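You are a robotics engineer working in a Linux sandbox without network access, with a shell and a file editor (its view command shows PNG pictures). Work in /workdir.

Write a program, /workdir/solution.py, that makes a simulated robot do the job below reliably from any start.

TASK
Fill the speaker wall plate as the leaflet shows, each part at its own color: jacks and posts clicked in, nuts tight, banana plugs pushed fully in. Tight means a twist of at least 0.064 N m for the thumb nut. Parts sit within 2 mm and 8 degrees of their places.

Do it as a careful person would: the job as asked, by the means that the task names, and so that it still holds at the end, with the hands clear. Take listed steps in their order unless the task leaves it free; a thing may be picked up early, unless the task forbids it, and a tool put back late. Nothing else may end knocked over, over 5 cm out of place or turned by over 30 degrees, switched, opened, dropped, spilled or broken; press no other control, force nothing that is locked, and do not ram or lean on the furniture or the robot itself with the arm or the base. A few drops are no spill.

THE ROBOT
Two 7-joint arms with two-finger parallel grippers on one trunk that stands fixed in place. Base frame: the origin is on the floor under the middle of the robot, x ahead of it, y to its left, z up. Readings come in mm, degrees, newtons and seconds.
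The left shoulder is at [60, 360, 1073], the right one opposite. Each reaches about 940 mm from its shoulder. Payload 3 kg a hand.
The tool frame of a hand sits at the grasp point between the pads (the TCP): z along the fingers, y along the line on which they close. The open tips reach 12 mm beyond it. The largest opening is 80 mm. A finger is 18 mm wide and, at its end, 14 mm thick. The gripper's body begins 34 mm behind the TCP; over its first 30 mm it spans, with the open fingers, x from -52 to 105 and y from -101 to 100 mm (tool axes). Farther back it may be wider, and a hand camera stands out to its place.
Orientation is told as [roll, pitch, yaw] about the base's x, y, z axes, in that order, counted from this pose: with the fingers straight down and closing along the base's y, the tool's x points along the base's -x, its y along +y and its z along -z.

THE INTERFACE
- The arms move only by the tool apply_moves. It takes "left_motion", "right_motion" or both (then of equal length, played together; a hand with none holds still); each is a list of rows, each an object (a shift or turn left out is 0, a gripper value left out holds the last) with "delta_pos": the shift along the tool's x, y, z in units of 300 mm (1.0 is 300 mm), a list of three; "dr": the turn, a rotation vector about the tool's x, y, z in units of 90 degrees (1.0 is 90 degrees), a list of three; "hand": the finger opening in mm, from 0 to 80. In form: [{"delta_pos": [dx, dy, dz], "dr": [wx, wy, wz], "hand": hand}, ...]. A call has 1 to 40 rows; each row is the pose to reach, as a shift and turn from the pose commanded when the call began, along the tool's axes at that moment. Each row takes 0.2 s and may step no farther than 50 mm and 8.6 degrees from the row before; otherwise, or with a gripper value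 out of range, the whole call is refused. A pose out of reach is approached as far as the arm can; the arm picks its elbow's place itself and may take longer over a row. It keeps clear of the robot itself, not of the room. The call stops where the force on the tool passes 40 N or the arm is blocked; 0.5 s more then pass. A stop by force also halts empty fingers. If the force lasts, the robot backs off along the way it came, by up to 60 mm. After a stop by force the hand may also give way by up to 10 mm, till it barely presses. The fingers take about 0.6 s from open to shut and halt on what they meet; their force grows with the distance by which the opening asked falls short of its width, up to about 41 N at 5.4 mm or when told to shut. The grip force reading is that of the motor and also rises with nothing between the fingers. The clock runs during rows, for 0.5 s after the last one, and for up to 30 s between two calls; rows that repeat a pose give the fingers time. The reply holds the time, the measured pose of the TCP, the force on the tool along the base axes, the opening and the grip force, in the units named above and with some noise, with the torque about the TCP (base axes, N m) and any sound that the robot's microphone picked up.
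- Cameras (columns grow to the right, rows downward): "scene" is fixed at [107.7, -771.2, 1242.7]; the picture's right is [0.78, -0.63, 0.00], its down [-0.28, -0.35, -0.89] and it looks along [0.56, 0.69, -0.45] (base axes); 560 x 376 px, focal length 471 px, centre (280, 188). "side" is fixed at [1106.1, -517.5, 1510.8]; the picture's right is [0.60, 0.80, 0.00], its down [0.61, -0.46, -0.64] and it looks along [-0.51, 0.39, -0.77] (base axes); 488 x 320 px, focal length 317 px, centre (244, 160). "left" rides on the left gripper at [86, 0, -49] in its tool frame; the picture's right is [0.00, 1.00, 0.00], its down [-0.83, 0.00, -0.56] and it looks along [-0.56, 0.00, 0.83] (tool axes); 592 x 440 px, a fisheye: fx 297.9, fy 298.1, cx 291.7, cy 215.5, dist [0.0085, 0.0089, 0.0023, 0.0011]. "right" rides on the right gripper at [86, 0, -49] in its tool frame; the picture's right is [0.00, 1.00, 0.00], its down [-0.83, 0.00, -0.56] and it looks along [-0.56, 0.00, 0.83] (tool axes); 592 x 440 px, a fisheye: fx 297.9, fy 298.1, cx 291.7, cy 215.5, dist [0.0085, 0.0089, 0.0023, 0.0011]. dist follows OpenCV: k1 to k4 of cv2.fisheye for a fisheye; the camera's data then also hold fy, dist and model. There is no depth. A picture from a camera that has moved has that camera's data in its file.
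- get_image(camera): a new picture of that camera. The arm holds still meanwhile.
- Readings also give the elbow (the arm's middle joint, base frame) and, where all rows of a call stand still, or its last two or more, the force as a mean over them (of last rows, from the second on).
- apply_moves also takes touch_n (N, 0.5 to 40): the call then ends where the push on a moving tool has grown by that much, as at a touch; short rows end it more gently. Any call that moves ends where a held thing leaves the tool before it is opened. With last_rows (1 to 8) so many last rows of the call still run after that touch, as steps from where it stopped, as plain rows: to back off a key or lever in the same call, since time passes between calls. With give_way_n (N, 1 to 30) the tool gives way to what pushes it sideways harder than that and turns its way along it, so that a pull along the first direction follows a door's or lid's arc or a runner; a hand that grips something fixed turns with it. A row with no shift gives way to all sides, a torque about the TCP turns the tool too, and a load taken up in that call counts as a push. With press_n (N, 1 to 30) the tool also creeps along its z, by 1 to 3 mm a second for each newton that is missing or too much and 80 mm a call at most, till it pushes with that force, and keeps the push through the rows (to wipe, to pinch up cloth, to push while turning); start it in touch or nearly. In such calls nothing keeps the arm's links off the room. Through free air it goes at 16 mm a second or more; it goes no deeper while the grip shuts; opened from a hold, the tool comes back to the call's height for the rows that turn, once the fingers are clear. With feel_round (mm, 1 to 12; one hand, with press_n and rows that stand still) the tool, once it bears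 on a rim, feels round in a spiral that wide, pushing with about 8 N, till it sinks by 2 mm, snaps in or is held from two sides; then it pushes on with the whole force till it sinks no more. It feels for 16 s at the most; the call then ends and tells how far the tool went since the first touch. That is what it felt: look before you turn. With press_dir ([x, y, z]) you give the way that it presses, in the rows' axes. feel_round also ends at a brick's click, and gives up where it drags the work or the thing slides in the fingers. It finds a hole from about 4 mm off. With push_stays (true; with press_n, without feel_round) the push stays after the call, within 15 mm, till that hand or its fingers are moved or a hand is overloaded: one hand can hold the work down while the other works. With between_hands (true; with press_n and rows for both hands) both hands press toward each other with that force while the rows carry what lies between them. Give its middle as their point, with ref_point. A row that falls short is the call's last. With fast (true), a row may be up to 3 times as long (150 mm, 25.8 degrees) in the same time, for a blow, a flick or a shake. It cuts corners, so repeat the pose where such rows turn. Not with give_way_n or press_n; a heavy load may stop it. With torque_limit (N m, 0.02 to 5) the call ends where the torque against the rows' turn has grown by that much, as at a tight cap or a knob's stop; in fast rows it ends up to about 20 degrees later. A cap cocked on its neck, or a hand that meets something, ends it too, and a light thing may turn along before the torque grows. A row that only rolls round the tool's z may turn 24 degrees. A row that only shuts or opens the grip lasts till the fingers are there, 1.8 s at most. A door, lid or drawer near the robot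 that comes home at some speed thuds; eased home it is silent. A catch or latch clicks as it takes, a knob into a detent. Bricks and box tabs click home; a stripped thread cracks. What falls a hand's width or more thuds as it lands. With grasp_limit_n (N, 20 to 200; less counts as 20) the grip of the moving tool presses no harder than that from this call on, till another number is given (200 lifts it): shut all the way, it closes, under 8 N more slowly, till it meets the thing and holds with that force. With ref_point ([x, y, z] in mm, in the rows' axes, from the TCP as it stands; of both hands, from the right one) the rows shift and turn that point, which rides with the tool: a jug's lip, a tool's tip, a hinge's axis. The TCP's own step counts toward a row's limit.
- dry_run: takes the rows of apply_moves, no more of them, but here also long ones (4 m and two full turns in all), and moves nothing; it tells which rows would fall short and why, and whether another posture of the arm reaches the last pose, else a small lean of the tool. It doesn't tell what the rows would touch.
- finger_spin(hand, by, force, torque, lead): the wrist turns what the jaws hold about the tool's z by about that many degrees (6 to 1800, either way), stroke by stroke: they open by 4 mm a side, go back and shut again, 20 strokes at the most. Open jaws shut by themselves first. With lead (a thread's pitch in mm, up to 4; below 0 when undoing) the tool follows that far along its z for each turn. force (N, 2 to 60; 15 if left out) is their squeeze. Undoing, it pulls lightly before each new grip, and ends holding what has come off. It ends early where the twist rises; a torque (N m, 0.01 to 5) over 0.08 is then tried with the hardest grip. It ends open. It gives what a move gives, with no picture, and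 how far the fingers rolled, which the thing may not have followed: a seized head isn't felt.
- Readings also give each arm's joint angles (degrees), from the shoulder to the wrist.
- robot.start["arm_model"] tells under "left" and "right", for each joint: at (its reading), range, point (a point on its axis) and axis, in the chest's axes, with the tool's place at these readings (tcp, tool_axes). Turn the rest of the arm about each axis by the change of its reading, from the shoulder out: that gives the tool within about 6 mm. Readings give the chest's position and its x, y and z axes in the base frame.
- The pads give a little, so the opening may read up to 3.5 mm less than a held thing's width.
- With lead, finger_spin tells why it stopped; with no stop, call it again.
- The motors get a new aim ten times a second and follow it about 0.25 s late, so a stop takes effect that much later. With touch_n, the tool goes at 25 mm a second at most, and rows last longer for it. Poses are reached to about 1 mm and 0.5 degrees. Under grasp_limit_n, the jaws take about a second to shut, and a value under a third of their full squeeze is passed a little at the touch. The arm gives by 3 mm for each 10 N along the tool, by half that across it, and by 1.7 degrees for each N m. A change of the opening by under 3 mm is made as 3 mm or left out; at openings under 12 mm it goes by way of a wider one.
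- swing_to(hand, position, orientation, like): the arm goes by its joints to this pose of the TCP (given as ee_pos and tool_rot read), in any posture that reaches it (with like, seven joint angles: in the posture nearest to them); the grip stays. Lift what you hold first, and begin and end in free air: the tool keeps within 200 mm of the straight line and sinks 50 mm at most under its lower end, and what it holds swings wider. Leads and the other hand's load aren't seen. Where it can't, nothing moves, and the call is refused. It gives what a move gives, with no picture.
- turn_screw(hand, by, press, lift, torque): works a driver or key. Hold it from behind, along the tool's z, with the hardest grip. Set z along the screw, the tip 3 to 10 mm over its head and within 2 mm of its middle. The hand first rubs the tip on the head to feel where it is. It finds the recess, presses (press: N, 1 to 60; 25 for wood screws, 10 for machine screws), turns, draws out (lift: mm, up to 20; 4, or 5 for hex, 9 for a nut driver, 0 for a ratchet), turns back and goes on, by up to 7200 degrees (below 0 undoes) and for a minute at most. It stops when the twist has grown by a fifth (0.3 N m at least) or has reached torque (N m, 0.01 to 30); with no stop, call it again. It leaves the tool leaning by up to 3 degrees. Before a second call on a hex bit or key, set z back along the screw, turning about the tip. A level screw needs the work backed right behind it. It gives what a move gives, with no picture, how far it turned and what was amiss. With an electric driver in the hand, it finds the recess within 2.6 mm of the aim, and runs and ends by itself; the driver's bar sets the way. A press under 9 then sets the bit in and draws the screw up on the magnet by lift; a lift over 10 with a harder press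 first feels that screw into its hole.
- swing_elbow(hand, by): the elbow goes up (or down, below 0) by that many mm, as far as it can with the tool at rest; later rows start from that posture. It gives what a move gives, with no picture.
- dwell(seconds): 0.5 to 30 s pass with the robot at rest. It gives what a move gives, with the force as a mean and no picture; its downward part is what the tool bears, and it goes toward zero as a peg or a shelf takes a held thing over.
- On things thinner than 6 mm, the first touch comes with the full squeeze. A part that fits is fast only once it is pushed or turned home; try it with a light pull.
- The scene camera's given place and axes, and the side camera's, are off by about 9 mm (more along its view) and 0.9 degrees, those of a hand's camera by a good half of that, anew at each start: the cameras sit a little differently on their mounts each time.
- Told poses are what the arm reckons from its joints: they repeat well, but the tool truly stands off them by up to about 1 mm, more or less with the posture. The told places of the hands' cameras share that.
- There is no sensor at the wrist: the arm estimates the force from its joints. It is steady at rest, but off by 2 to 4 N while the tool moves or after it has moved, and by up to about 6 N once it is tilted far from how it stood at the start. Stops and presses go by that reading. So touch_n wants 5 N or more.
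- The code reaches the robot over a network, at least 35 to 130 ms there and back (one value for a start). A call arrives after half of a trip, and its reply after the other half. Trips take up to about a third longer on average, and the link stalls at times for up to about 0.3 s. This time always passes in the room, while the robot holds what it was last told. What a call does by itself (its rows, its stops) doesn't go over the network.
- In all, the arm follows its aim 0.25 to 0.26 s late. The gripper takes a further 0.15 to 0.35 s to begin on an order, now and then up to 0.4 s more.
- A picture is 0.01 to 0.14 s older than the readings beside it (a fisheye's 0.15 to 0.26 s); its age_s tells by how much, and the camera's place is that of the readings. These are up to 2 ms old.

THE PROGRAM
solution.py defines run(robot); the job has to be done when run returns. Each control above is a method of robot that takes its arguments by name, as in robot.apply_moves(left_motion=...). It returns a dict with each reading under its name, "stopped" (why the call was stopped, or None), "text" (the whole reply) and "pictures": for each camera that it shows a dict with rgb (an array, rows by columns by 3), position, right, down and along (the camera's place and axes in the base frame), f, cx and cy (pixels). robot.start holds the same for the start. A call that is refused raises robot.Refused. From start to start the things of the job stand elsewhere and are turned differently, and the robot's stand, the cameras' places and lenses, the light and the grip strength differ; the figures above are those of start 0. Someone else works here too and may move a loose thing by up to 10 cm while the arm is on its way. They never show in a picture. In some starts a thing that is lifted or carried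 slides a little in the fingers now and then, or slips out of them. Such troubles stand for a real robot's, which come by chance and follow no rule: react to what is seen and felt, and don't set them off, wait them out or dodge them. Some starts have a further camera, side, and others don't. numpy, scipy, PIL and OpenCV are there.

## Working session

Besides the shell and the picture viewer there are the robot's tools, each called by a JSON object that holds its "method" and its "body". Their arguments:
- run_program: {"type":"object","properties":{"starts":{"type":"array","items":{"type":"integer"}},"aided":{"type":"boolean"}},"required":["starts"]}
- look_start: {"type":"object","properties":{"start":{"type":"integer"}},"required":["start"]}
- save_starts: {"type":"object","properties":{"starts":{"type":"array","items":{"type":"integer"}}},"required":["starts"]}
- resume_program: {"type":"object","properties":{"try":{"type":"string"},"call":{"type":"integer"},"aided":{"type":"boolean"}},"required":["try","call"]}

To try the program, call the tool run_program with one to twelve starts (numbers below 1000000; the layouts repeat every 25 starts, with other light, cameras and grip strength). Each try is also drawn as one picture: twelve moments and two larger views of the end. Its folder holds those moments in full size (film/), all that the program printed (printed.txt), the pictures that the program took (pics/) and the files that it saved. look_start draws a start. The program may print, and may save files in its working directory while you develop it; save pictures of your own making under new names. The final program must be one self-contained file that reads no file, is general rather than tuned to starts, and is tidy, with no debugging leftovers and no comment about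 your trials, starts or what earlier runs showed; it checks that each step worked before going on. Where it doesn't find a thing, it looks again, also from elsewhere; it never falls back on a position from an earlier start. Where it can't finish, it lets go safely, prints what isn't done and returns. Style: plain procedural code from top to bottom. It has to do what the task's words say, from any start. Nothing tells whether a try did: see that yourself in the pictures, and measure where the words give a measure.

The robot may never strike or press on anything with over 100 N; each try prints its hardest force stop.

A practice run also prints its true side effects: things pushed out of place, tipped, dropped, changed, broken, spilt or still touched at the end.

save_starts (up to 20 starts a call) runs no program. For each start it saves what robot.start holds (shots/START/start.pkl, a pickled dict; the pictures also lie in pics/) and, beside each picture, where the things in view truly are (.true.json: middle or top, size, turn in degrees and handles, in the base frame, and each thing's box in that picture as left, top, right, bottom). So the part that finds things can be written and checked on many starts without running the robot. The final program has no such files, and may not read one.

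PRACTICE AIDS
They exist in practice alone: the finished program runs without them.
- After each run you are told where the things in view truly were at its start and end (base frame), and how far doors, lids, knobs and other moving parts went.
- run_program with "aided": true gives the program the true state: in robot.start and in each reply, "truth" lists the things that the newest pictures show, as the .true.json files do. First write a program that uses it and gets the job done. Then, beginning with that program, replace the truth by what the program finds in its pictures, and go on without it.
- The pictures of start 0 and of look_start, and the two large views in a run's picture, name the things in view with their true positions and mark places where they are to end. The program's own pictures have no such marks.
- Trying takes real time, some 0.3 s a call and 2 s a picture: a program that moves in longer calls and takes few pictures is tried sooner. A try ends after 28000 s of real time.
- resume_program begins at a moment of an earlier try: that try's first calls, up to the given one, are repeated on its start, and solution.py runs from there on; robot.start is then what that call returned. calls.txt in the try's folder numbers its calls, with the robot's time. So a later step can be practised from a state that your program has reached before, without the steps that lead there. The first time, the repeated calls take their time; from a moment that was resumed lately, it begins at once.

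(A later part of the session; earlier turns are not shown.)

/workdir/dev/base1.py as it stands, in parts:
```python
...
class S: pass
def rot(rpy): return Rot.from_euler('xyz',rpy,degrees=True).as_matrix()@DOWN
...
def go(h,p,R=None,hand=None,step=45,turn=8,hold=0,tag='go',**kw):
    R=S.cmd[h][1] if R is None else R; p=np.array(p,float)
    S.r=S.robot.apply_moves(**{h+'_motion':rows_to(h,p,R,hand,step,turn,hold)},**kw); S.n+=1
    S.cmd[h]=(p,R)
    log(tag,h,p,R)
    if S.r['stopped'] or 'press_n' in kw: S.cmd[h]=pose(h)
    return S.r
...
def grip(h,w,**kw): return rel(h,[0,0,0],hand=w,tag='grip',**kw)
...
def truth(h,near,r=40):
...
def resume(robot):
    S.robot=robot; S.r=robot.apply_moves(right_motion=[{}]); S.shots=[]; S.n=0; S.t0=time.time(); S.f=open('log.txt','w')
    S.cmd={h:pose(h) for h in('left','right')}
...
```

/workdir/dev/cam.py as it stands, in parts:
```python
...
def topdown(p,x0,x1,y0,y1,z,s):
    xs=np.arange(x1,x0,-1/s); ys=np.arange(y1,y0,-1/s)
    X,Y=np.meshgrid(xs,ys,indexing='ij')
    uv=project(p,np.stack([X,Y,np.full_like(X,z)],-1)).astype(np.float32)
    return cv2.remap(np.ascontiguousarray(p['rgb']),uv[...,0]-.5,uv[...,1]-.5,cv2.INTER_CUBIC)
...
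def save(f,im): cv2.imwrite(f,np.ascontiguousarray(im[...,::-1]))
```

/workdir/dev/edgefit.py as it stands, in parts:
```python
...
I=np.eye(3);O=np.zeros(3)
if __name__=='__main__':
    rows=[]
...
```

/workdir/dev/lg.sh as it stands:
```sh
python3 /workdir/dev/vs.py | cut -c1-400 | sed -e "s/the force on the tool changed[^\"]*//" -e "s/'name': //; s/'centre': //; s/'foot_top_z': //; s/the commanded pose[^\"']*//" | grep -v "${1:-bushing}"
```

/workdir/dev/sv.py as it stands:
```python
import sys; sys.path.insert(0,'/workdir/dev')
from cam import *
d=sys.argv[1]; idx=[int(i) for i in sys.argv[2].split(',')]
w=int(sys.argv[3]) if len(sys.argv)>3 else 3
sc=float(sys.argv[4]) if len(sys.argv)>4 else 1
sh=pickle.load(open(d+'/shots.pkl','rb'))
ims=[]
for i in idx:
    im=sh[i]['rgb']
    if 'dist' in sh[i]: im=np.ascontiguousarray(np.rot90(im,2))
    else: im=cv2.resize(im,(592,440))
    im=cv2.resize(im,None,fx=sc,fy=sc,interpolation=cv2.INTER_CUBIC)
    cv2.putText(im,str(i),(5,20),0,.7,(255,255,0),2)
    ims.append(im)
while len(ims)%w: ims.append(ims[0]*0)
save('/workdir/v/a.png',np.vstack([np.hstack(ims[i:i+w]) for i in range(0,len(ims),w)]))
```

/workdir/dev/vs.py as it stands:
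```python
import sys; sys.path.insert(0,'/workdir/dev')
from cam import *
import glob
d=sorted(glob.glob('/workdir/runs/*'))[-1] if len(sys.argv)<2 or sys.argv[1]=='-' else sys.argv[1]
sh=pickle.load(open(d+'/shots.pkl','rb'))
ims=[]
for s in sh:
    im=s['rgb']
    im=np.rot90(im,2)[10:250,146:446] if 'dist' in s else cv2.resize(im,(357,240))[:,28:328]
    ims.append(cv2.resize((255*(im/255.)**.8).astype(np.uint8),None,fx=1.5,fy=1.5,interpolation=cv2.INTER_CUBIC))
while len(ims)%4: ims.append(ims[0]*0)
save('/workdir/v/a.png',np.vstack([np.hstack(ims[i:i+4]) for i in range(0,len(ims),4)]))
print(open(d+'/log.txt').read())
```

```bash
cd /workdir; bash dev/lg.sh
```

```text
1 go r [ 710.1 -242.   826.5] err [ 0.1  0.2 -0.5] [-0.   0.1  0. ] F [0.3, 0.4, -0.7] Tz -0.02 o 25.2 0.1 t 345.4 rt 1 
2 grip r [ 710.2 -242.3  826.6] err [ 0.2 -0.1 -0.4] [-0.   0.1 -0.1] F [-0.1, 0.5, -0.3] Tz -0.04 o 17.0 19.2 t 347.0 rt 3 
     shut Tz [-0.18, -0.04, -0.04] [0.2, 0.5, -0.1] [0.0, 0.1, 9.9] False
3 roll15 yaw -4.7 r [ 710.2 -242.3  826.5]  F [0.9, -0.5, 0.7] Tz 0.09 o 17.0 19.3 t 350.2 rt 10 
     turned Tz [0.04, 0.15, 0.08] [0.8, -0.7, 0.7] [0.1, 0.1, -4.7] False
4 grip r [ 710.2 -242.3  826.5] err [ 0.2 -0.1 -0.5] [ 0.1  0.1 -0.2] F [0.8, -0.8, 0.6] Tz -0.08 o 25.2 0.1 t 353.2 rt 16 
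     open Tz [0.05, 0.14, -0.08] [0.9, -0.9, 0.5] [0.1, 0.1, -5.2] False
   T {'thumb nut', [710.0, -242.0, 811.0], 'yaw': -119.0, 'tilt': 0, [802.0, 819.0]}
   T {'binding post', [710.0, -242.0, 794.0], 'yaw': -31.0, 'tilt': 0, [771.0, 816.0]}
6 roll-15 yaw 10.1 r [ 710.1 -241.6  826.7]  F [-0.7, 0.2, 1.8] Tz -0.05 o 25.2 0.1 t 355.6 rt 20 
7 grip r [ 710.3 -242.3  826.8] err [ 0.3 -0.1 -0.2] [ 0.1  0.1 -0.1] F [0.7, 1.0, -0.2] Tz -0.04 o 17.2 18.4 t 356.9 rt 22 
     shut Tz [-0.21, -0.04, -0.04] [0.4, 1.2, -0.2] [0.1, 0.1, 9.9] False
8 roll15 yaw -4.8 r [ 710.2 -242.3  826.7]  F [1.2, 0.2, -0.5] Tz 0.17 o 17.0 18.0 t 360.2 rt 28 
     turned Tz [-0.13, 0.12, 0.16] [1.4, 0.1, -0.6] [0.1, 0.1, -4.8] False
9 grip r [ 710.2 -242.3  826.7] err [ 0.2 -0.1 -0.3] [ 0.1 -0.   0.2] F [1.5, 0.1, -0.6] Tz 0.02 o 25.2 0.1 t 363.2 rt 32 
     open Tz [-0.11, 0.1, 0.03] [1.3, -0.2, -0.5] [0.1, 0.0, -4.8] False
   T {'thumb nut', [710.0, -242.0, 811.0], 'yaw': -119.0, 'tilt': 0, [802.0, 819.0]}
   T {'binding post', [710.0, -242.0, 794.0], 'yaw': -31.0, 'tilt': 0, [771.0, 816.0]}
11 roll-15 yaw 10.3 r [ 709.9 -241.8  827.3]  F [0.0, 0.7, -0.2] Tz -0.04 o 25.2 0.0 t 365.5 rt 36 
12 grip r [ 709.6 -242.3  827.1] err [-0.4 -0.1  0.1] [0.1 0.  0.2] F [0.4, 0.5, 0.1] Tz 0.04 o 17.2 18.6 t 367.1 rt 38 
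     shut Tz [-0.14, 0.02, 0.04] [0.1, 0.4, -0.1] [0.1, 0.0, 10.2] False
13 roll15 yaw -4.5 r [ 709.4 -242.3  827.1]  F [0.1, 0.3, -0.9] Tz 0.19 o 17.0 17.9 t 370.4 rt 44 
     turned Tz [-0.03, -0.11, 0.18] [0.1, 0.3, -0.9] [0.2, 0.0, -4.5] False
14 grip r [ 709.4 -242.3  827.1] err [-0.6 -0.1  0.1] [ 0.2 -0.   0. ] F [0.6, 0.1, -0.7] Tz 0.03 o 25.2 0.1 t 373.1 rt 49 
     open Tz [-0.03, -0.07, 0.03] [0.6, -0.2, -0.8] [0.2, 0.0, -5.0] False
   T {'thumb nut', [710.0, -242.0, 811.0], 'yaw': -119.0, 'tilt': 0, [802.0, 819.0]}
   T {'binding post', [710.0, -242.0, 794.0], 'yaw': -31.0, 'tilt': 0, [771.0, 816.0]}
16 roll-15 yaw 10.2 r [ 709.8 -242.1  827.1]  F [0.5, 0.7, 0.0] Tz -0.02 o 25.2 0.1 t 375.5 rt 54 
17 grip r [ 710.  -242.4  827.3] err [ 0.  -0.2  0.3] [0.1 0.  0.1] F [-0.4, 0.8, 0.9] Tz -0.04 o 17.2 18.2 t 376.8 rt 56 
     shut Tz [-0.19, -0.03, -0.04] [-0.5, 0.5, 0.7] [0.1, 0.0, 10.1] False
18 roll15 yaw -4.6 r [ 709.8 -242.3  827.3]  F [-0.1, 0.4, -0.3] Tz 0.27 o 17.0 18.4 t 380.1 rt 63 
     turned Tz [-0.1, -0.03, 0.26] [0.0, 0.4, 0.1] [0.1, 0.0, -4.6] False
19 grip r [ 709.8 -242.3  827.2] err [-0.2 -0.1  0.2] [ 0.1 -0.  -0.1] F [-0.5, 0.6, 0.1] Tz 0.09 o 25.2 0.1 t 382.8 rt 67 
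     open Tz [-0.16, -0.06, 0.09] [-0.2, 0.6, -0.1] [0.1, 0.0, -5.1] False
   T {'thumb nut', [710.0, -242.0, 811.0], 'yaw': -119.0, 'tilt': 0, [802.0, 819.0]}
   T {'binding post', [710.0, -242.0, 794.0], 'yaw': -31.0, 'tilt': 0, [771.0, 816.0]}
21 roll-15 yaw 10.2 r [ 710.1 -242.9  827.2]  F [0.9, 0.2, 0.7] Tz 0.0 o 25.2 0.0 t 385.4 rt 71 
22 grip r [ 710.  -242.3  827.4] err [ 0.  -0.1  0.4] [ 0.1  0.  -0.1] F [0.1, 0.7, 3.0] Tz -0.03 o 17.2 18.1 t 386.7 rt 74 
     shut Tz [-0.04, 0.02, -0.03] [0.4, 0.7, 3.0] [0.1, 0.0, 9.9] False
23 roll15 yaw -4.7 r [ 709.6 -242.3  827.2]  F [-0.4, 0.0, -1.5] Tz 0.31 o 17.0 17.7 t 390.0 rt 79 
     turned Tz [-0.04, -0.14, 0.29] [-0.7, -0.2, -1.4] [0.1, 0.0, -4.6] False
24 grip r [ 709.6 -242.3  827.2] err [-0.4 -0.1  0.2] [ 0.1 -0.  -0.1] F [-0.4, -0.4, -1.6] Tz 0.14 o 25.2 0.0 t 393.0 rt 84 
     open Tz [-0.05, -0.12, 0.14] [-0.2, -0.2, -1.5] [0.1, 0.0, -5.1] False
   T {'thumb nut', [710.0, -242.0, 811.0], 'yaw': -119.0, 'tilt': 0, [802.0, 819.0]}
   T {'binding post', [710.0, -242.0, 794.0], 'yaw': -31.0, 'tilt': 0, [771.0, 816.0]}
26 roll-15 yaw 10.1 r [ 709.8 -242.5  827.3]  F [1.4, -0.6, -0.3] Tz -0.07 o 25.2 0.0 t 395.5 rt 87 
27 go r [ 709.4 -242.7  866.4] err [-0.6 -0.5 -0.6] [0.1 0.  0. ] F [-0.3, -0.3, -0.7] Tz 0.09 o 25.2 0.0 t 396.2 rt 88 
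28 go r [ 709.5 -417.4  848.9] err [-0.5 -0.4 -1.1] [0.4 0.2 0.4] F [0.2, -0.2, 0.6] Tz 0.06 o 25.2 0.1 t 397.6 rt 89 
29 go r [ 709.8 -417.3  789. ] err [-0.2 -0.3 -1. ] [ 0.3  0.2 -0.1] F [0.3, 0.4, 0.3] Tz 0.05 o 25.2 0.0 t 398.9 rt 91 
30 grip r [ 709.8 -417.3  789. ] err [-0.2 -0.3 -1. ] [ 0.3  0.2 -0.1] F [0.3, 0.2, 0.4] Tz 0.04 o 11.8 39.1 t 400.2 rt 92 
31 go r [ 709.5 -417.   819.4] err [-0.5  0.  -0.6] [ 0.3  0.2 -0.1] F [-0.2, 0.6, 0.4] Tz -0.03 o 11.8 39.4 t 401.4 rt 94 
32 go r [ 709.9 -417.5  889. ] err [-0.1 -0.5 -1. ] [ 0.3  0.3 -0.1] F [0.5, 0.0, -1.4] Tz 0.07 o 11.8 39.4 t 402.3 rt 96 
33 go r [ 709.5 -242.3  878.9] err [-0.5 -0.1 -0.6] [ 0.4  0.2 -0. ] F [-0.2, 0.7, 0.5] Tz 0.05 o 11.8 39.5 t 403.9 rt 98 
   T {'banana plug', [710.0, -242.0, 856.0], 'yaw': -90.0, 'tilt': 0, [831.0, 882.0]}
   T {'thumb nut', [710.0, -242.0, 811.0], 'yaw': -119.0, 'tilt': 0, [802.0, 819.0]}
   T {'binding post', [710.0, -242.0, 794.0], 'yaw': -31.0, 'tilt': 0, [771.0, 816.0]}
35 touch r [ 710.1 -242.4  848.5] err [ 0.1 -0.2 14. ] [ 0.3  0.2 -0.1] F [1.0, 0.7, 1.0] Tz 0.03 o 11.8 39.6 t 408.3 rt 109 ["stopped in row 19 (right hand): "]
   T {'banana plug', [710.0, -242.0, 826.0], 'yaw': -90.0, 'tilt': 0, [800.0, 851.0]}
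   T {'thumb nut', [710.0, -242.0, 811.0], 'yaw': -119.0, 'tilt': 0, [802.0, 819.0]}
   T {'binding post', [710.0, -242.0, 794.0], 'yaw': -31.0, 'tilt': 0, [771.0, 816.0]}
37 touch r [ 710.2 -242.4  848.5] err [ 0.1  0.  20. ] [0. 0. 0.] F [1.1, 0.2, -0.1] Tz 0.07 o 11.8 39.0 t 409.7 rt 113 ["stopped in row 4 (right hand): "]
   T {'banana plug', [710.0, -242.0, 826.0], 'yaw': -90.0, 'tilt': 0, [800.0, 851.0]}
   T {'thumb nut', [710.0, -242.0, 811.0], 'yaw': -119.0, 'tilt': 0, [802.0, 819.0]}
   T {'binding post', [710.0, -242.0, 794.0], 'yaw': -31.0, 'tilt': 0, [771.0, 816.0]}
39 touch r [ 710.6 -242.5  848.3] err [ 0.4 -0.1 19.8] [0. 0. 0.] F [0.6, 0.8, 0.4] Tz 0.07 o 11.8 38.7 t 411.4 rt 118 ['heard: pop', "stopped in row 6 (right hand): "]
   T {'banana plug', [710.0, -242.0, 826.0], 'yaw': -90.0, 'tilt': 1, [800.0, 851.0]}
   T {'thumb nut', [710.0, -242.0, 811.0], 'yaw': -119.0, 'tilt': 0, [802.0, 819.0]}
   T {'binding post', [710.0, -242.0, 794.0], 'yaw': -31.0, 'tilt': 0, [771.0, 816.0]}
41 grip r [ 709.8 -242.6  848.3] err [-0.8 -0.1  0. ] [0. 0. 0.] F [0.4, 1.1, -0.2] Tz 0.03 o 25.8 0.0 t 412.6 rt 123 
42 go r [ 709.9 -242.9  887.7] err [-0.7 -0.4 -0.6] [0. 0. 0.] F [0.5, 0.1, 0.4] Tz -0.02 o 25.8 0.1 t 413.4 rt 124 
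   T {'banana plug', [709.0, -242.0, 826.0], 'yaw': -90.0, 'tilt': 0, [800.0, 851.0]}
   T {'thumb nut', [709.0, -242.0, 811.0], 'yaw': -119.0, 'tilt': 0, [802.0, 819.0]}
   T {'binding post', [709.0, -242.0, 793.0], 'yaw': -30.0, 'tilt': 0, [771.0, 816.0]}
```

```bash
cd /workdir; sed -n 306,310p runs/027_start22/calls.txt; cat > dev/e25.py <<'E'
def run(robot):
    resume(robot)
    L,R='left','right'; D=rot([0,0,0])
    H=np.array([710.0,-242.2,784.5])
    S.cmd[R]=np.array([710,-242.2,879.5]),D
    go(R,[H[0],H[1],868],step=3,hold=1)
    for z in (864,860,856,853,852,851,850,849,848,847,846,845,844,843):
        go(R,[H[0]-.25*max(0,848.5-z),H[1],z],hold=2,step=2)
    truth(R,H)
    for z in (846,848,849,850,851,852,853,855):
        go(R,[H[0]-.25*max(0,848.5-z),H[1],z],hold=2,step=2)
    truth(R,H)
E
cat dev/base1.py dev/e25.py > solution.py
```

```text
306 384.4 s dwell
307 384.4 s get_image
308 385.4 s apply_moves
309 386.7 s apply_moves
310 388.2 s dwell
```

{"method": "resume_program", "body": {"try": "027_start22", "call": 308, "aided": true}}

```text
start 22: the program ran to its end; ended at 414 s after 26 calls; force stops 0; side effects: none; picture: runs/028_start22/film.png
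truly, at the start (base frame, mm): insulating bushing middle [567.0, -68.0, 747.0], turned -163.0 degrees; banana plug middle [710.0, -463.0, 767.0], turned -90.0 degrees; insulating bushing middle [564.0, 4.0, 747.0], turned 175.0 degrees; banana plug middle [710.0, -371.0, 767.0], turned -90.0 degrees; insulating bushing middle [508.0, 40.0, 747.0], turned 159.0 degrees; banana plug middle [710.0, -509.0, 767.0], turned -90.0 degrees; insulating bushing middle [816.0, 40.0, 747.0], turned -178.0 degrees; banana plug middle [710.0, -417.0, 767.0], turned -90.0 degrees; binding post middle [675.0, 37.0, 762.0], turned -90.0 degrees; thumb nut middle [512.0, -320.0, 748.0], turned 2.0 degrees; binding post middle [675.0, 129.0, 762.0], turned -90.0 degrees; thumb nut middle [594.0, -532.0, 748.0], turned -78.0 degrees; binding post middle [715.0, -21.0, 749.0], turned -123.0 degrees; thumb nut middle [516.0, -240.0, 748.0], turned -178.0 degrees; binding post middle [675.0, 83.0, 762.0], turned -90.0 degrees; thumb nut middle [558.0, -376.0, 748.0], turned 110.0 degrees
truly, at the end (base frame, mm): insulating bushing middle [710.0, -242.0, 786.0], turned 97.0 degrees; banana plug middle [710.0, -463.0, 767.0], turned -90.0 degrees; insulating bushing middle [564.0, 4.0, 747.0], turned 175.0 degrees; banana plug middle [710.0, -371.0, 767.0], turned -90.0 degrees; insulating bushing middle [508.0, 40.0, 747.0], turned 159.0 degrees; banana plug middle [710.0, -509.0, 767.0], turned -90.0 degrees; insulating bushing middle [816.0, 40.0, 747.0], turned -178.0 degrees; banana plug middle [710.0, -417.0, 767.0], turned -90.0 degrees; binding post middle [675.0, 37.0, 762.0], turned -90.0 degrees; thumb nut middle [512.0, -320.0, 748.0], turned 2.0 degrees; binding post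 middle [675.0, 129.0, 762.0], turned -90.0 degrees; thumb nut middle [594.0, -532.0, 748.0], turned -78.0 degrees; binding post middle [715.0, -21.0, 749.0], turned -123.0 degrees; thumb nut middle [710.0, -242.0, 811.0], turned -119.0 degrees; binding post middle [710.0, -242.0, 794.0], turned -31.0 degrees; thumb nut middle [558.0, -376.0, 748.0], turned 110.0 degrees
```

```bash
cd /workdir; bash dev/lg.sh
```

```text
1 go r [ 709.8 -242.5  815.2] err [ -0.2  -0.3 -52.8] [ 0.1  0.  10.1] F [1.5, 0.5, 0.1] Tz -0.06 o 25.2 0.1 t 387.6 rt 1 
2 go r [ 709.9 -242.5  811.2] err [ -0.1  -0.3 -52.8] [ 0.1  0.  10.1] F [0.3, 0.6, 0.8] Tz 0.04 o 25.2 0.1 t 389.0 rt 3 
3 go r [ 710.1 -242.2  806.6] err [  0.1   0.  -53.4] [ 0.1  0.  10.1] F [0.6, -0.3, 0.7] Tz 0.11 o 25.2 0.0 t 390.3 rt 4 
4 go r [ 709.9 -242.7  803.2] err [ -0.1  -0.5 -52.8] [ 0.1  0.  10.1] F [0.6, 0.6, 1.2] Tz 0.09 o 25.2 0.1 t 391.7 rt 5 
5 go r [ 709.9 -242.4  800.5] err [ -0.1  -0.2 -52.5] [ 0.1  0.  10.1] F [-0.1, 1.1, 0.5] Tz 0.02 o 25.2 0.0 t 393.0 rt 6 
6 go r [ 709.8 -242.5  799.5] err [ -0.2  -0.3 -52.5] [ 0.1  0.  10.1] F [0.9, 1.0, 0.5] Tz 0.06 o 25.2 0.0 t 394.2 rt 7 
7 go r [ 709.8 -242.5  798.6] err [ -0.2  -0.3 -52.4] [ 0.1  0.  10.1] F [2.1, 1.0, 0.1] Tz 0.03 o 25.2 0.1 t 395.3 rt 8 
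8 go r [ 710.  -242.3  797.5] err [  0.   -0.1 -52.5] [ 0.1  0.  10.1] F [1.9, 0.1, 0.4] Tz 0.02 o 25.2 0.0 t 396.4 rt 9 
9 go r [ 710.  -242.3  797.4] err [  0.   -0.1 -51.6] [ 0.   0.  10.1] F [1.4, 0.0, 2.7] Tz 0.01 o 25.2 0.2 t 397.6 rt 10 
10 go r [ 710.  -242.3  797.4] err [  0.1  -0.1 -50.6] [ 0.   0.  10.1] F [0.5, -0.4, 5.0] Tz 0.0 o 25.2 0.1 t 398.7 rt 11 
11 go r [ 710.  -242.3  797.4] err [  0.4  -0.1 -49.6] [ 0.   0.  10.1] F [-0.3, -0.5, 6.9] Tz 0.02 o 25.2 0.1 t 399.9 rt 12 
12 go r [ 710.  -242.3  797.4] err [  0.6  -0.1 -48.6] [ 0.   0.  10.1] F [-1.3, -0.5, 8.9] Tz 0.01 o 25.2 0.0 t 401.0 rt 13 
13 go r [ 710.  -242.3  797.4] err [  0.9  -0.1 -47.6] [ 0.   0.  10.1] F [0.3, -1.4, 10.1] Tz 0.03 o 25.2 0.2 t 402.2 rt 14 
14 go r [ 710.  -242.3  797.4] err [  1.1  -0.1 -46.6] [ 0.  -0.1 10.1] F [0.8, 0.1, 11.5] Tz 0.03 o 25.2 0.0 t 403.3 rt 16 
15 go r [ 710.  -242.3  797.4] err [  1.4  -0.1 -45.6] [ 0.  -0.1 10.1] F [0.1, -0.2, 13.5] Tz 0.03 o 25.2 0.0 t 404.4 rt 17 
   T {'thumb nut', [710.0, -242.0, 811.0], 'yaw': -119.0, 'tilt': 0, [802.0, 819.0]}
   T {'binding post', [710.0, -242.0, 794.0], 'yaw': -31.0, 'tilt': 0, [771.0, 816.0]}
17 go r [ 710.  -242.3  797.4] err [  0.6  -0.1 -48.6] [ 0.   0.  10.1] F [-1.4, -0.3, 8.9] Tz 0.01 o 25.2 0.0 t 405.9 rt 21 
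18 go r [ 710.  -242.3  797.4] err [  0.1  -0.1 -50.6] [ 0.   0.  10.1] F [0.5, -0.2, 5.1] Tz 0.02 o 25.2 0.0 t 407.2 rt 22 
19 go r [ 710.  -242.3  797.4] err [  0.   -0.1 -51.6] [ 0.   0.  10.1] F [1.5, 0.1, 3.1] Tz 0.0 o 25.2 0.2 t 408.3 rt 23 
20 go r [ 709.9 -242.3  797.4] err [ -0.1  -0.1 -52.6] [ 0.1  0.  10.1] F [2.1, 0.2, 0.9] Tz 0.03 o 25.2 0.1 t 409.5 rt 24 
21 go r [ 709.6 -242.4  798.4] err [ -0.4  -0.2 -52.6] [ 0.1  0.  10.1] F [1.3, 0.0, 0.7] Tz -0.03 o 25.2 0.1 t 410.6 rt 26 
22 go r [ 709.7 -242.4  799.5] err [ -0.3  -0.2 -52.5] [ 0.1  0.  10.1] F [1.1, 0.7, 0.0] Tz 0.05 o 25.2 0.2 t 411.8 rt 27 
23 go r [ 709.8 -242.4  800.2] err [ -0.2  -0.2 -52.8] [ 0.1  0.  10.1] F [1.5, 0.0, -0.4] Tz 0.06 o 25.2 0.0 t 412.9 rt 28 
24 go r [ 709.6 -242.5  801.8] err [ -0.4  -0.3 -53.2] [ 0.1  0.  10.1] F [0.7, 0.2, 0.5] Tz 0.01 o 25.2 0.1 t 414.1 rt 29 
   T {'thumb nut', [710.0, -242.0, 811.0], 'yaw': -119.0, 'tilt': 0, [802.0, 819.0]}
   T {'binding post', [710.0, -242.0, 794.0], 'yaw': -31.0, 'tilt': 0, [771.0, 816.0]}
```

```bash
cd /workdir; sed -n 321,327p runs/027_start22/calls.txt
```

```text
321 401.4 s apply_moves
322 402.3 s apply_moves
323 403.9 s apply_moves
324 403.9 s get_image
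325 408.3 s apply_moves
326 408.3 s get_image
327 409.7 s apply_moves
```

{"method": "resume_program", "body": {"try": "027_start22", "call": 324, "aided": true}}

```text
start 22: the program ran to its end; ended at 433 s after 26 calls; force stops 0; side effects: spkplug is still touched; picture: runs/029_start22/film.png
truly, at the start (base frame, mm): insulating bushing middle [567.0, -68.0, 747.0], turned -163.0 degrees; banana plug middle [710.0, -463.0, 767.0], turned -90.0 degrees; insulating bushing middle [564.0, 4.0, 747.0], turned 175.0 degrees; banana plug middle [710.0, -371.0, 767.0], turned -90.0 degrees; insulating bushing middle [508.0, 40.0, 747.0], turned 159.0 degrees; banana plug middle [710.0, -509.0, 767.0], turned -90.0 degrees; insulating bushing middle [816.0, 40.0, 747.0], turned -178.0 degrees; banana plug middle [710.0, -417.0, 767.0], turned -90.0 degrees; binding post middle [675.0, 37.0, 762.0], turned -90.0 degrees; thumb nut middle [512.0, -320.0, 748.0], turned 2.0 degrees; binding post middle [675.0, 129.0, 762.0], turned -90.0 degrees; thumb nut middle [594.0, -532.0, 748.0], turned -78.0 degrees; binding post middle [715.0, -21.0, 749.0], turned -123.0 degrees; thumb nut middle [516.0, -240.0, 748.0], turned -178.0 degrees; binding post middle [675.0, 83.0, 762.0], turned -90.0 degrees; thumb nut middle [558.0, -376.0, 748.0], turned 110.0 degrees
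truly, at the end (base frame, mm): insulating bushing middle [710.0, -242.0, 786.0], turned 97.0 degrees; banana plug middle [710.0, -463.0, 767.0], turned -90.0 degrees; insulating bushing middle [564.0, 4.0, 747.0], turned 175.0 degrees; banana plug middle [710.0, -371.0, 767.0], turned -90.0 degrees; insulating bushing middle [508.0, 40.0, 747.0], turned 159.0 degrees; banana plug middle [710.0, -509.0, 767.0], turned -90.0 degrees; insulating bushing middle [816.0, 40.0, 747.0], turned -178.0 degrees; banana plug middle [710.0, -242.0, 832.0], turned -90.0 degrees; binding post middle [675.0, 37.0, 762.0], turned -90.0 degrees; thumb nut middle [512.0, -320.0, 748.0], turned 2.0 degrees; binding post middle [675.0, 129.0, 762.0], turned -90.0 degrees; thumb nut middle [594.0, -532.0, 748.0], turned -78.0 degrees; binding post middle [715.0, -21.0, 749.0], turned -123.0 degrees; thumb nut middle [710.0, -242.0, 811.0], turned -119.0 degrees; binding post middle [710.0, -242.0, 794.0], turned -31.0 degrees; thumb nut middle [558.0, -376.0, 748.0], turned 110.0 degrees
```

```bash
cd /workdir; bash dev/lg.sh
```

```text
1 go r [ 709.8 -242.7  867.6] err [-0.2 -0.5 -0.4] [ 0.3  0.2 -0.1] F [-0.1, 0.5, 0.2] Tz -0.12 o 11.8 38.7 t 406.2 rt 3 
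2 go r [ 709.9 -242.6  863.7] err [-0.1 -0.4 -0.3] [ 0.3  0.2 -0.1] F [-0.2, 1.1, 0.1] Tz -0.14 o 11.8 39.6 t 407.6 rt 5 
3 go r [ 709.8 -242.6  859.7] err [-0.2 -0.4 -0.3] [ 0.3  0.2 -0.1] F [-0.3, 1.0, -0.3] Tz -0.09 o 11.8 39.0 t 408.9 rt 7 
4 go r [ 709.5 -242.6  856.1] err [-0.5 -0.4  0.1] [ 0.3  0.2 -0.1] F [0.5, 0.0, -0.2] Tz 0.0 o 11.8 39.3 t 410.2 rt 9 
5 go r [ 709.8 -242.5  852.5] err [-0.2 -0.3 -0.5] [ 0.3  0.2 -0.1] F [0.4, 0.7, 0.3] Tz 0.02 o 11.8 39.1 t 411.6 rt 11 
6 go r [ 709.8 -242.7  851.5] err [-0.2 -0.5 -0.5] [ 0.3  0.2 -0.1] F [1.3, 0.7, -0.4] Tz 0.02 o 11.8 38.8 t 412.7 rt 12 
7 go r [ 710.  -242.6  850.4] err [ 0.  -0.4 -0.6] [ 0.3  0.2 -0.1] F [1.6, 0.9, 0.6] Tz 0.0 o 11.8 39.2 t 413.9 rt 14 
8 go r [ 709.8 -242.5  849.4] err [-0.2 -0.3 -0.6] [ 0.3  0.2 -0.1] F [1.8, 0.1, 0.6] Tz 0.0 o 11.8 38.7 t 415.0 rt 15 
9 go r [ 710.  -242.8  848.5] err [ 0.  -0.6 -0.5] [ 0.3  0.2 -0.1] F [1.8, 0.7, -0.5] Tz 0.02 o 11.8 39.2 t 416.2 rt 17 
10 go r [ 710.1 -242.7  848.4] err [ 0.2 -0.5  0.4] [ 0.3  0.2 -0.1] F [1.6, 0.5, 1.9] Tz 0.0 o 11.8 38.4 t 417.3 rt 18 
11 go r [ 710.1 -242.7  848.4] err [ 0.5 -0.5  1.4] [ 0.3  0.2 -0.1] F [1.1, 0.3, 3.8] Tz 0.0 o 11.8 38.0 t 418.5 rt 21 
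12 go r [ 710.  -242.6  848.4] err [ 0.6 -0.4  2.4] [ 0.2  0.1 -0.1] F [2.3, -0.4, 4.9] Tz 0.01 o 11.8 39.0 t 419.6 rt 23 
13 go r [ 709.9 -242.6  848.4] err [ 0.8 -0.4  3.4] [ 0.2  0.1 -0.1] F [1.7, 0.0, 5.2] Tz 0.01 o 11.8 38.5 t 420.8 rt 25 
14 go r [ 710.  -242.5  848.4] err [ 1.1 -0.3  4.4] [ 0.2  0.1 -0.1] F [1.0, -0.4, 8.7] Tz 0.01 o 11.8 39.3 t 421.9 rt 28 
15 go r [ 709.9 -242.6  848.4] err [ 1.3 -0.4  5.4] [ 0.3 -0.  -0.1] F [1.9, 0.8, 10.2] Tz 0.01 o 11.8 38.7 t 423.0 rt 31 
   T {'banana plug', [710.0, -242.0, 826.0], 'yaw': -90.0, 'tilt': 0, [800.0, 851.0]}
   T {'thumb nut', [710.0, -242.0, 811.0], 'yaw': -119.0, 'tilt': 0, [802.0, 819.0]}
   T {'binding post', [710.0, -242.0, 794.0], 'yaw': -31.0, 'tilt': 0, [771.0, 816.0]}
17 go r [ 710.1 -242.6  848.4] err [ 0.7 -0.4  2.4] [ 0.3  0.2 -0.1] F [0.2, 0.7, 5.4] Tz 0.02 o 11.8 38.6 t 424.4 rt 36 
18 go r [ 710.2 -242.5  848.4] err [ 0.3 -0.3  0.4] [ 0.3  0.2 -0.1] F [1.6, 1.0, 1.7] Tz 0.02 o 11.8 39.3 t 425.8 rt 39 
19 go r [ 710.1 -242.5  848.4] err [ 0.1 -0.3 -0.6] [ 0.3  0.2 -0.1] F [1.8, 1.1, -0.6] Tz 0.03 o 11.8 39.0 t 426.9 rt 41 
20 go r [ 710.1 -242.5  849.2] err [ 0.1 -0.3 -0.8] [ 0.3  0.2 -0.1] F [1.4, 1.2, -1.0] Tz 0.03 o 11.8 39.1 t 428.1 rt 44 
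21 go r [ 710.3 -242.4  850.3] err [ 0.3 -0.2 -0.7] [ 0.3  0.2 -0.1] F [1.2, 1.2, -1.4] Tz 0.05 o 11.8 39.2 t 429.2 rt 46 
22 go r [ 710.  -242.4  851.1] err [ 0.  -0.2 -0.9] [ 0.3  0.2 -0.1] F [1.7, 0.1, -1.2] Tz -0.01 o 11.8 39.2 t 430.4 rt 47 
23 go r [ 710.  -242.3  852.2] err [ 0.  -0.1 -0.8] [ 0.3  0.2 -0.1] F [0.5, 1.0, -0.2] Tz 0.03 o 11.8 38.6 t 431.5 rt 49 
24 go r [ 710.  -242.4  854.5] err [ 0.  -0.2 -0.5] [ 0.3  0.2 -0.1] F [1.4, 0.8, -0.6] Tz -0.01 o 11.8 39.4 t 432.6 rt 51 
   T {'banana plug', [710.0, -242.0, 832.0], 'yaw': -90.0, 'tilt': 0, [806.0, 857.0]}
   T {'thumb nut', [710.0, -242.0, 811.0], 'yaw': -119.0, 'tilt': 0, [802.0, 819.0]}
   T {'binding post', [710.0, -242.0, 794.0], 'yaw': -31.0, 'tilt': 0, [771.0, 816.0]}
```

```bash
cd /workdir; cat > dev/e26.py <<'E'
CAM=np.array([86.,0,-49]); LOOK=np.array([-.56,0,.83]); LOOK/=np.linalg.norm(LOOK)
def run(robot):
    resume(robot)
    L,R='left','right'; D=rot([0,0,0])
    H=np.array([710.0,-242.2,784.5])
    S.cmd[R]=np.array([710,-242.2,879.5]),D
    go(R,[H[0],H[1],852],step=3,hold=1)
    for z in (848,845,843,841,839,837,835,833,831):
        go(R,[H[0]-.28*max(0,848.5-z),H[1],z],hold=2,step=1)
    truth(R,H)
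    for z in (840,848,850,851,852):
        go(R,[H[0]-.28*max(0,848.5-z),H[1],z],hold=2,step=2)
    go(R,[H[0],H[1],848.5]); grip(R,60); 
    go(R,[H[0]-20,H[1],900]);go(R,[H[0]-50,H[1],850],rot([0,0,0])@Rot.from_rotvec([0,-35,0],degrees=True).as_matrix(),hold=2)
    truth(R,H)
E
cat dev/base1.py dev/e26.py > solution.py
```

```text
(no output)
```

{"method": "resume_program", "body": {"try": "027_start22", "call": 324, "aided": true}}

```text
start 22: the program ran to its end; ended at 435 s after 22 calls; force stops 0; side effects: none; picture: runs/030_start22/film.png
truly, at the start (base frame, mm): insulating bushing middle [567.0, -68.0, 747.0], turned -163.0 degrees; banana plug middle [710.0, -463.0, 767.0], turned -90.0 degrees; insulating bushing middle [564.0, 4.0, 747.0], turned 175.0 degrees; banana plug middle [710.0, -371.0, 767.0], turned -90.0 degrees; insulating bushing middle [508.0, 40.0, 747.0], turned 159.0 degrees; banana plug middle [710.0, -509.0, 767.0], turned -90.0 degrees; insulating bushing middle [816.0, 40.0, 747.0], turned -178.0 degrees; banana plug middle [710.0, -417.0, 767.0], turned -90.0 degrees; binding post middle [675.0, 37.0, 762.0], turned -90.0 degrees; thumb nut middle [512.0, -320.0, 748.0], turned 2.0 degrees; binding post middle [675.0, 129.0, 762.0], turned -90.0 degrees; thumb nut middle [594.0, -532.0, 748.0], turned -78.0 degrees; binding post middle [715.0, -21.0, 749.0], turned -123.0 degrees; thumb nut middle [516.0, -240.0, 748.0], turned -178.0 degrees; binding post middle [675.0, 83.0, 762.0], turned -90.0 degrees; thumb nut middle [558.0, -376.0, 748.0], turned 110.0 degrees
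truly, at the end (base frame, mm): insulating bushing middle [710.0, -242.0, 786.0], turned 97.0 degrees; banana plug middle [710.0, -463.0, 767.0], turned -90.0 degrees; insulating bushing middle [564.0, 4.0, 747.0], turned 175.0 degrees; banana plug middle [710.0, -371.0, 767.0], turned -90.0 degrees; insulating bushing middle [508.0, 40.0, 747.0], turned 159.0 degrees; banana plug middle [710.0, -509.0, 767.0], turned -90.0 degrees; insulating bushing middle [816.0, 40.0, 747.0], turned -178.0 degrees; banana plug middle [710.0, -242.0, 826.0], turned -90.0 degrees; binding post middle [675.0, 37.0, 762.0], turned -90.0 degrees; thumb nut middle [512.0, -320.0, 748.0], turned 2.0 degrees; binding post middle [675.0, 129.0, 762.0], turned -90.0 degrees; thumb nut middle [594.0, -532.0, 748.0], turned -78.0 degrees; binding post middle [715.0, -21.0, 749.0], turned -123.0 degrees; thumb nut middle [710.0, -242.0, 811.0], turned -119.0 degrees; binding post middle [710.0, -242.0, 794.0], turned -31.0 degrees; thumb nut middle [558.0, -376.0, 748.0], turned 110.0 degrees
```

```bash
cd /workdir; bash dev/lg.sh; python3 dev/sv.py runs/030_start22 0,1 2 1.5
```

```text
1 go r [ 710.1 -242.5  851.5] err [ 0.1 -0.3 -0.5] [ 0.3  0.2 -0.1] F [0.5, 0.3, 0.1] Tz 0.0 o 11.8 38.5 t 407.4 rt 5 
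2 go r [ 710.1 -242.9  848.3] err [ 0.2 -0.7  0.3] [ 0.3  0.2 -0.1] F [0.5, 0.7, 1.9] Tz 0.04 o 11.8 39.3 t 409.4 rt 9 
3 go r [ 709.9 -242.7  848.3] err [ 0.9 -0.5  3.3] [ 0.2  0.1 -0.1] F [0.2, -0.8, 9.3] Tz 0.01 o 11.8 39.0 t 411.1 rt 14 
4 go r [ 709.9 -242.8  848.3] err [ 1.4 -0.6  5.3] [ 0.3 -0.  -0.1] F [0.7, 0.5, 12.2] Tz 0.01 o 11.8 38.5 t 412.6 rt 17 
5 go r [ 709.8 -242.7  848.3] err [ 1.9 -0.5  7.3] [ 0.3 -0.2 -0.1] F [1.7, -0.2, 15.2] Tz -0.01 o 11.8 39.0 t 414.2 rt 20 
6 go r [ 709.9 -242.6  848.3] err [ 2.6 -0.4  9.3] [ 0.3 -0.2 -0.1] F [0.8, -0.5, 17.3] Tz 0.0 o 11.8 39.0 t 415.7 rt 23 
7 go r [ 709.8 -242.7  848.3] err [ 3.  -0.5 11.3] [ 0.3 -0.4 -0.1] F [2.9, -0.1, 19.0] Tz 0.06 o 11.8 38.9 t 417.3 rt 27 
8 go r [ 709.9 -242.6  847.9] err [ 3.7 -0.4 12.9] [ 0.2 -0.6 -0.1] F [0.7, -0.7, 23.7] Tz 0.03 o 11.8 39.2 t 418.8 rt 30 
9 go r [ 709.6 -242.2  847. ] err [ 3.9  0.  14. ] [ 0.2 -0.7 -0.1] F [1.2, -1.8, 23.6] Tz 0.02 o 11.8 39.0 t 420.4 rt 34 
10 go r [ 709.3 -242.3  845.9] err [ 4.2 -0.1 14.9] [ 0.2 -0.8 -0.1] F [3.0, -2.0, 24.4] Tz -0.02 o 11.8 38.6 t 421.9 rt 38 
   T {'banana plug', [710.0, -242.0, 826.0], 'yaw': -90.0, 'tilt': 0, [800.0, 851.0]}
   T {'thumb nut', [710.0, -242.0, 811.0], 'yaw': -119.0, 'tilt': 0, [802.0, 819.0]}
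   T {'binding post', [710.0, -242.0, 794.0], 'yaw': -31.0, 'tilt': 0, [771.0, 816.0]}
12 go r [ 709.5 -242.2  845.9] err [1.9 0.  5.9] [ 0.1 -0.4 -0.1] F [2.6, -1.8, 11.3] Tz -0.03 o 11.8 38.7 t 423.9 rt 43 
13 go r [ 709.4 -242.2  847.4] err [-0.5  0.  -0.6] [ 0.2  0.2 -0.1] F [0.8, 0.3, 0.4] Tz -0.03 o 11.8 39.2 t 425.9 rt 47 
14 go r [ 709.5 -242.3  849.9] err [-0.5 -0.1 -0.1] [ 0.2  0.2 -0.1] F [0.7, 0.3, 1.0] Tz -0.06 o 11.8 39.3 t 427.2 rt 51 
15 go r [ 709.5 -242.   850.6] err [-0.5  0.2 -0.4] [ 0.2  0.2 -0.1] F [1.0, -0.2, 0.4] Tz -0.02 o 11.8 39.4 t 428.3 rt 53 
16 go r [ 709.4 -242.2  851.8] err [-0.6  0.  -0.2] [ 0.2  0.2 -0.1] F [0.5, 0.4, 0.7] Tz -0.01 o 11.8 38.7 t 429.5 rt 55 
17 go r [ 709.3 -242.2  848. ] err [-0.7  0.  -0.5] [ 0.2  0.2 -0.1] F [0.5, 0.3, -0.4] Tz 0.02 o 11.8 38.6 t 430.2 rt 57 
18 grip r [ 709.4 -242.1  848.1] err [-0.6  0.1 -0.4] [ 0.2  0.2 -0.1] F [0.5, 0.2, -0.3] Tz 0.01 o 60.3 0.1 t 431.6 rt 59 
19 go r [ 689.  -242.6  899.3] err [-1.  -0.4 -0.7] [ 0.2  0.1 -0.1] F [0.9, -0.3, 0.3] Tz -0.03 o 60.3 0.0 t 432.5 rt 60 
20 go r [ 659.4 -242.3  849.9] err [-0.6 -0.1 -0.1] [-0.   0.3  0.3] F [1.7, 1.6, 0.0] Tz -0.14 o 60.3 0.0 t 434.5 rt 62 
   T {'banana plug', [710.0, -242.0, 826.0], 'yaw': -90.0, 'tilt': 0, [800.0, 851.0]}
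   T {'thumb nut', [710.0, -242.0, 811.0], 'yaw': -119.0, 'tilt': 0, [802.0, 819.0]}
   T {'binding post', [710.0, -242.0, 794.0], 'yaw': -31.0, 'tilt': 0, [771.0, 816.0]}
```

View /workdir/v/a.png

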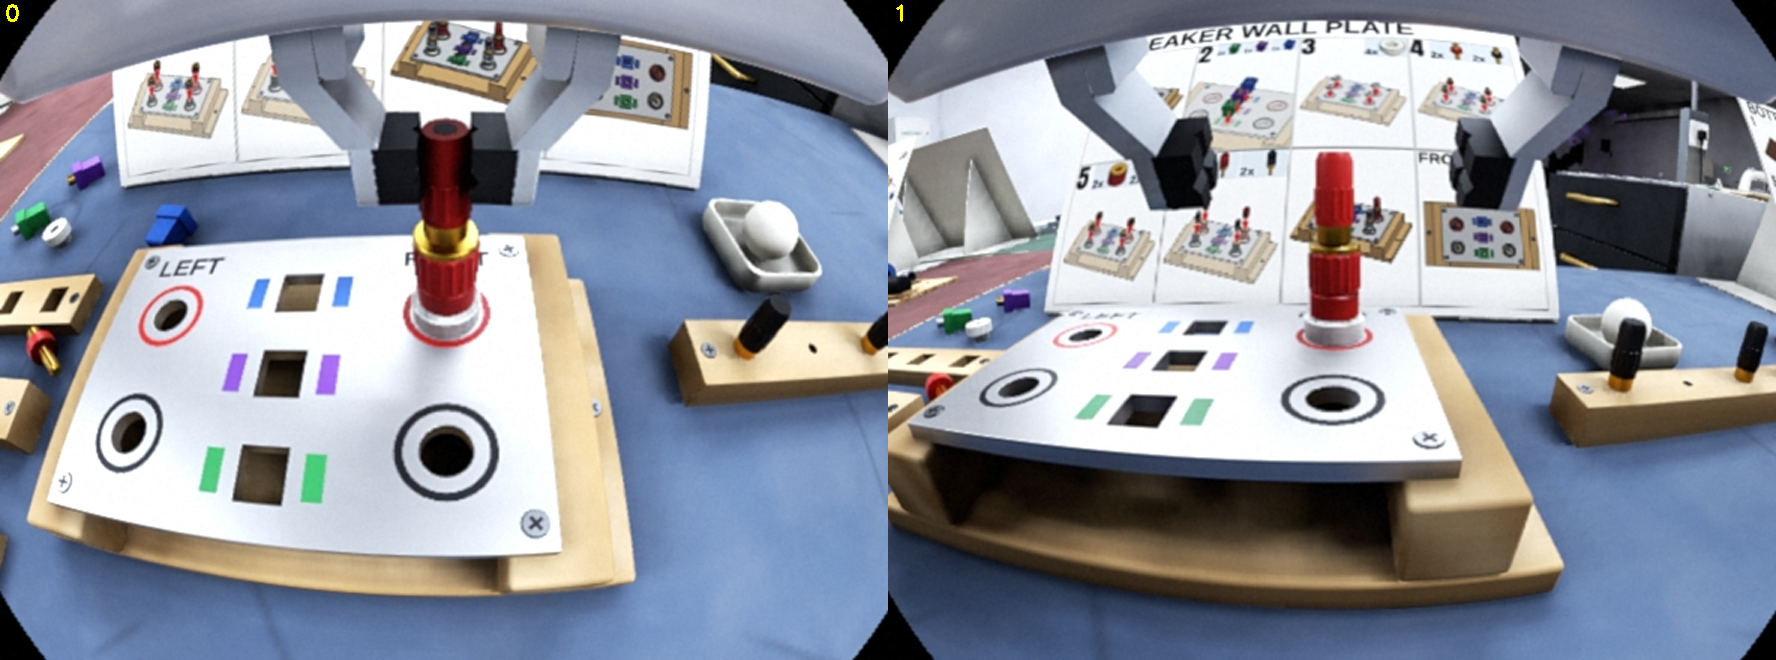

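```bash
cd /workdir; cat > dev/sv2.py <<'E'
import sys; sys.path.insert(0,'/workdir/dev')
from cam import *
CS={0:(736,-190),1:(736,-190),10:(736,-190),2:(636,-190),24:(636,-190),3:(736,-90),4:(686,-90),6:(686,-90),14:(686,-90),5:(536,-140),7:(536,-140),20:(536,-140),8:(486,-90),12:(486,-90),13:(486,-90),9:(636,-140),11:(636,-240),15:(736,-40),16:(686,-190),19:(686,-190),22:(686,-190),23:(686,-190),17:(586,-90),18:(486,-190),21:(636,-90)}
if __name__=='__main__':
    ims=[]
    for s in (0,3,5,8,9,11,13,15,17,18,20,21):
        sh=pickle.load(open(f'/workdir/runs/020_start{s}/shots.pkl','rb')); C=CS[s]
        im=topdown(sh[12],C[0]-60,C[0]+220,C[1]+70,C[1]+370,752,1.5); cv2.putText(im,str(s),(5,20),0,.7,(255,255,0),2); ims.append(im)
    save('/workdir/v/a.png',np.vstack([np.hstack(ims[i:i+4]) for i in range(0,12,4)]))
E
python3 dev/sv2.py
```

```text
(no output)
```

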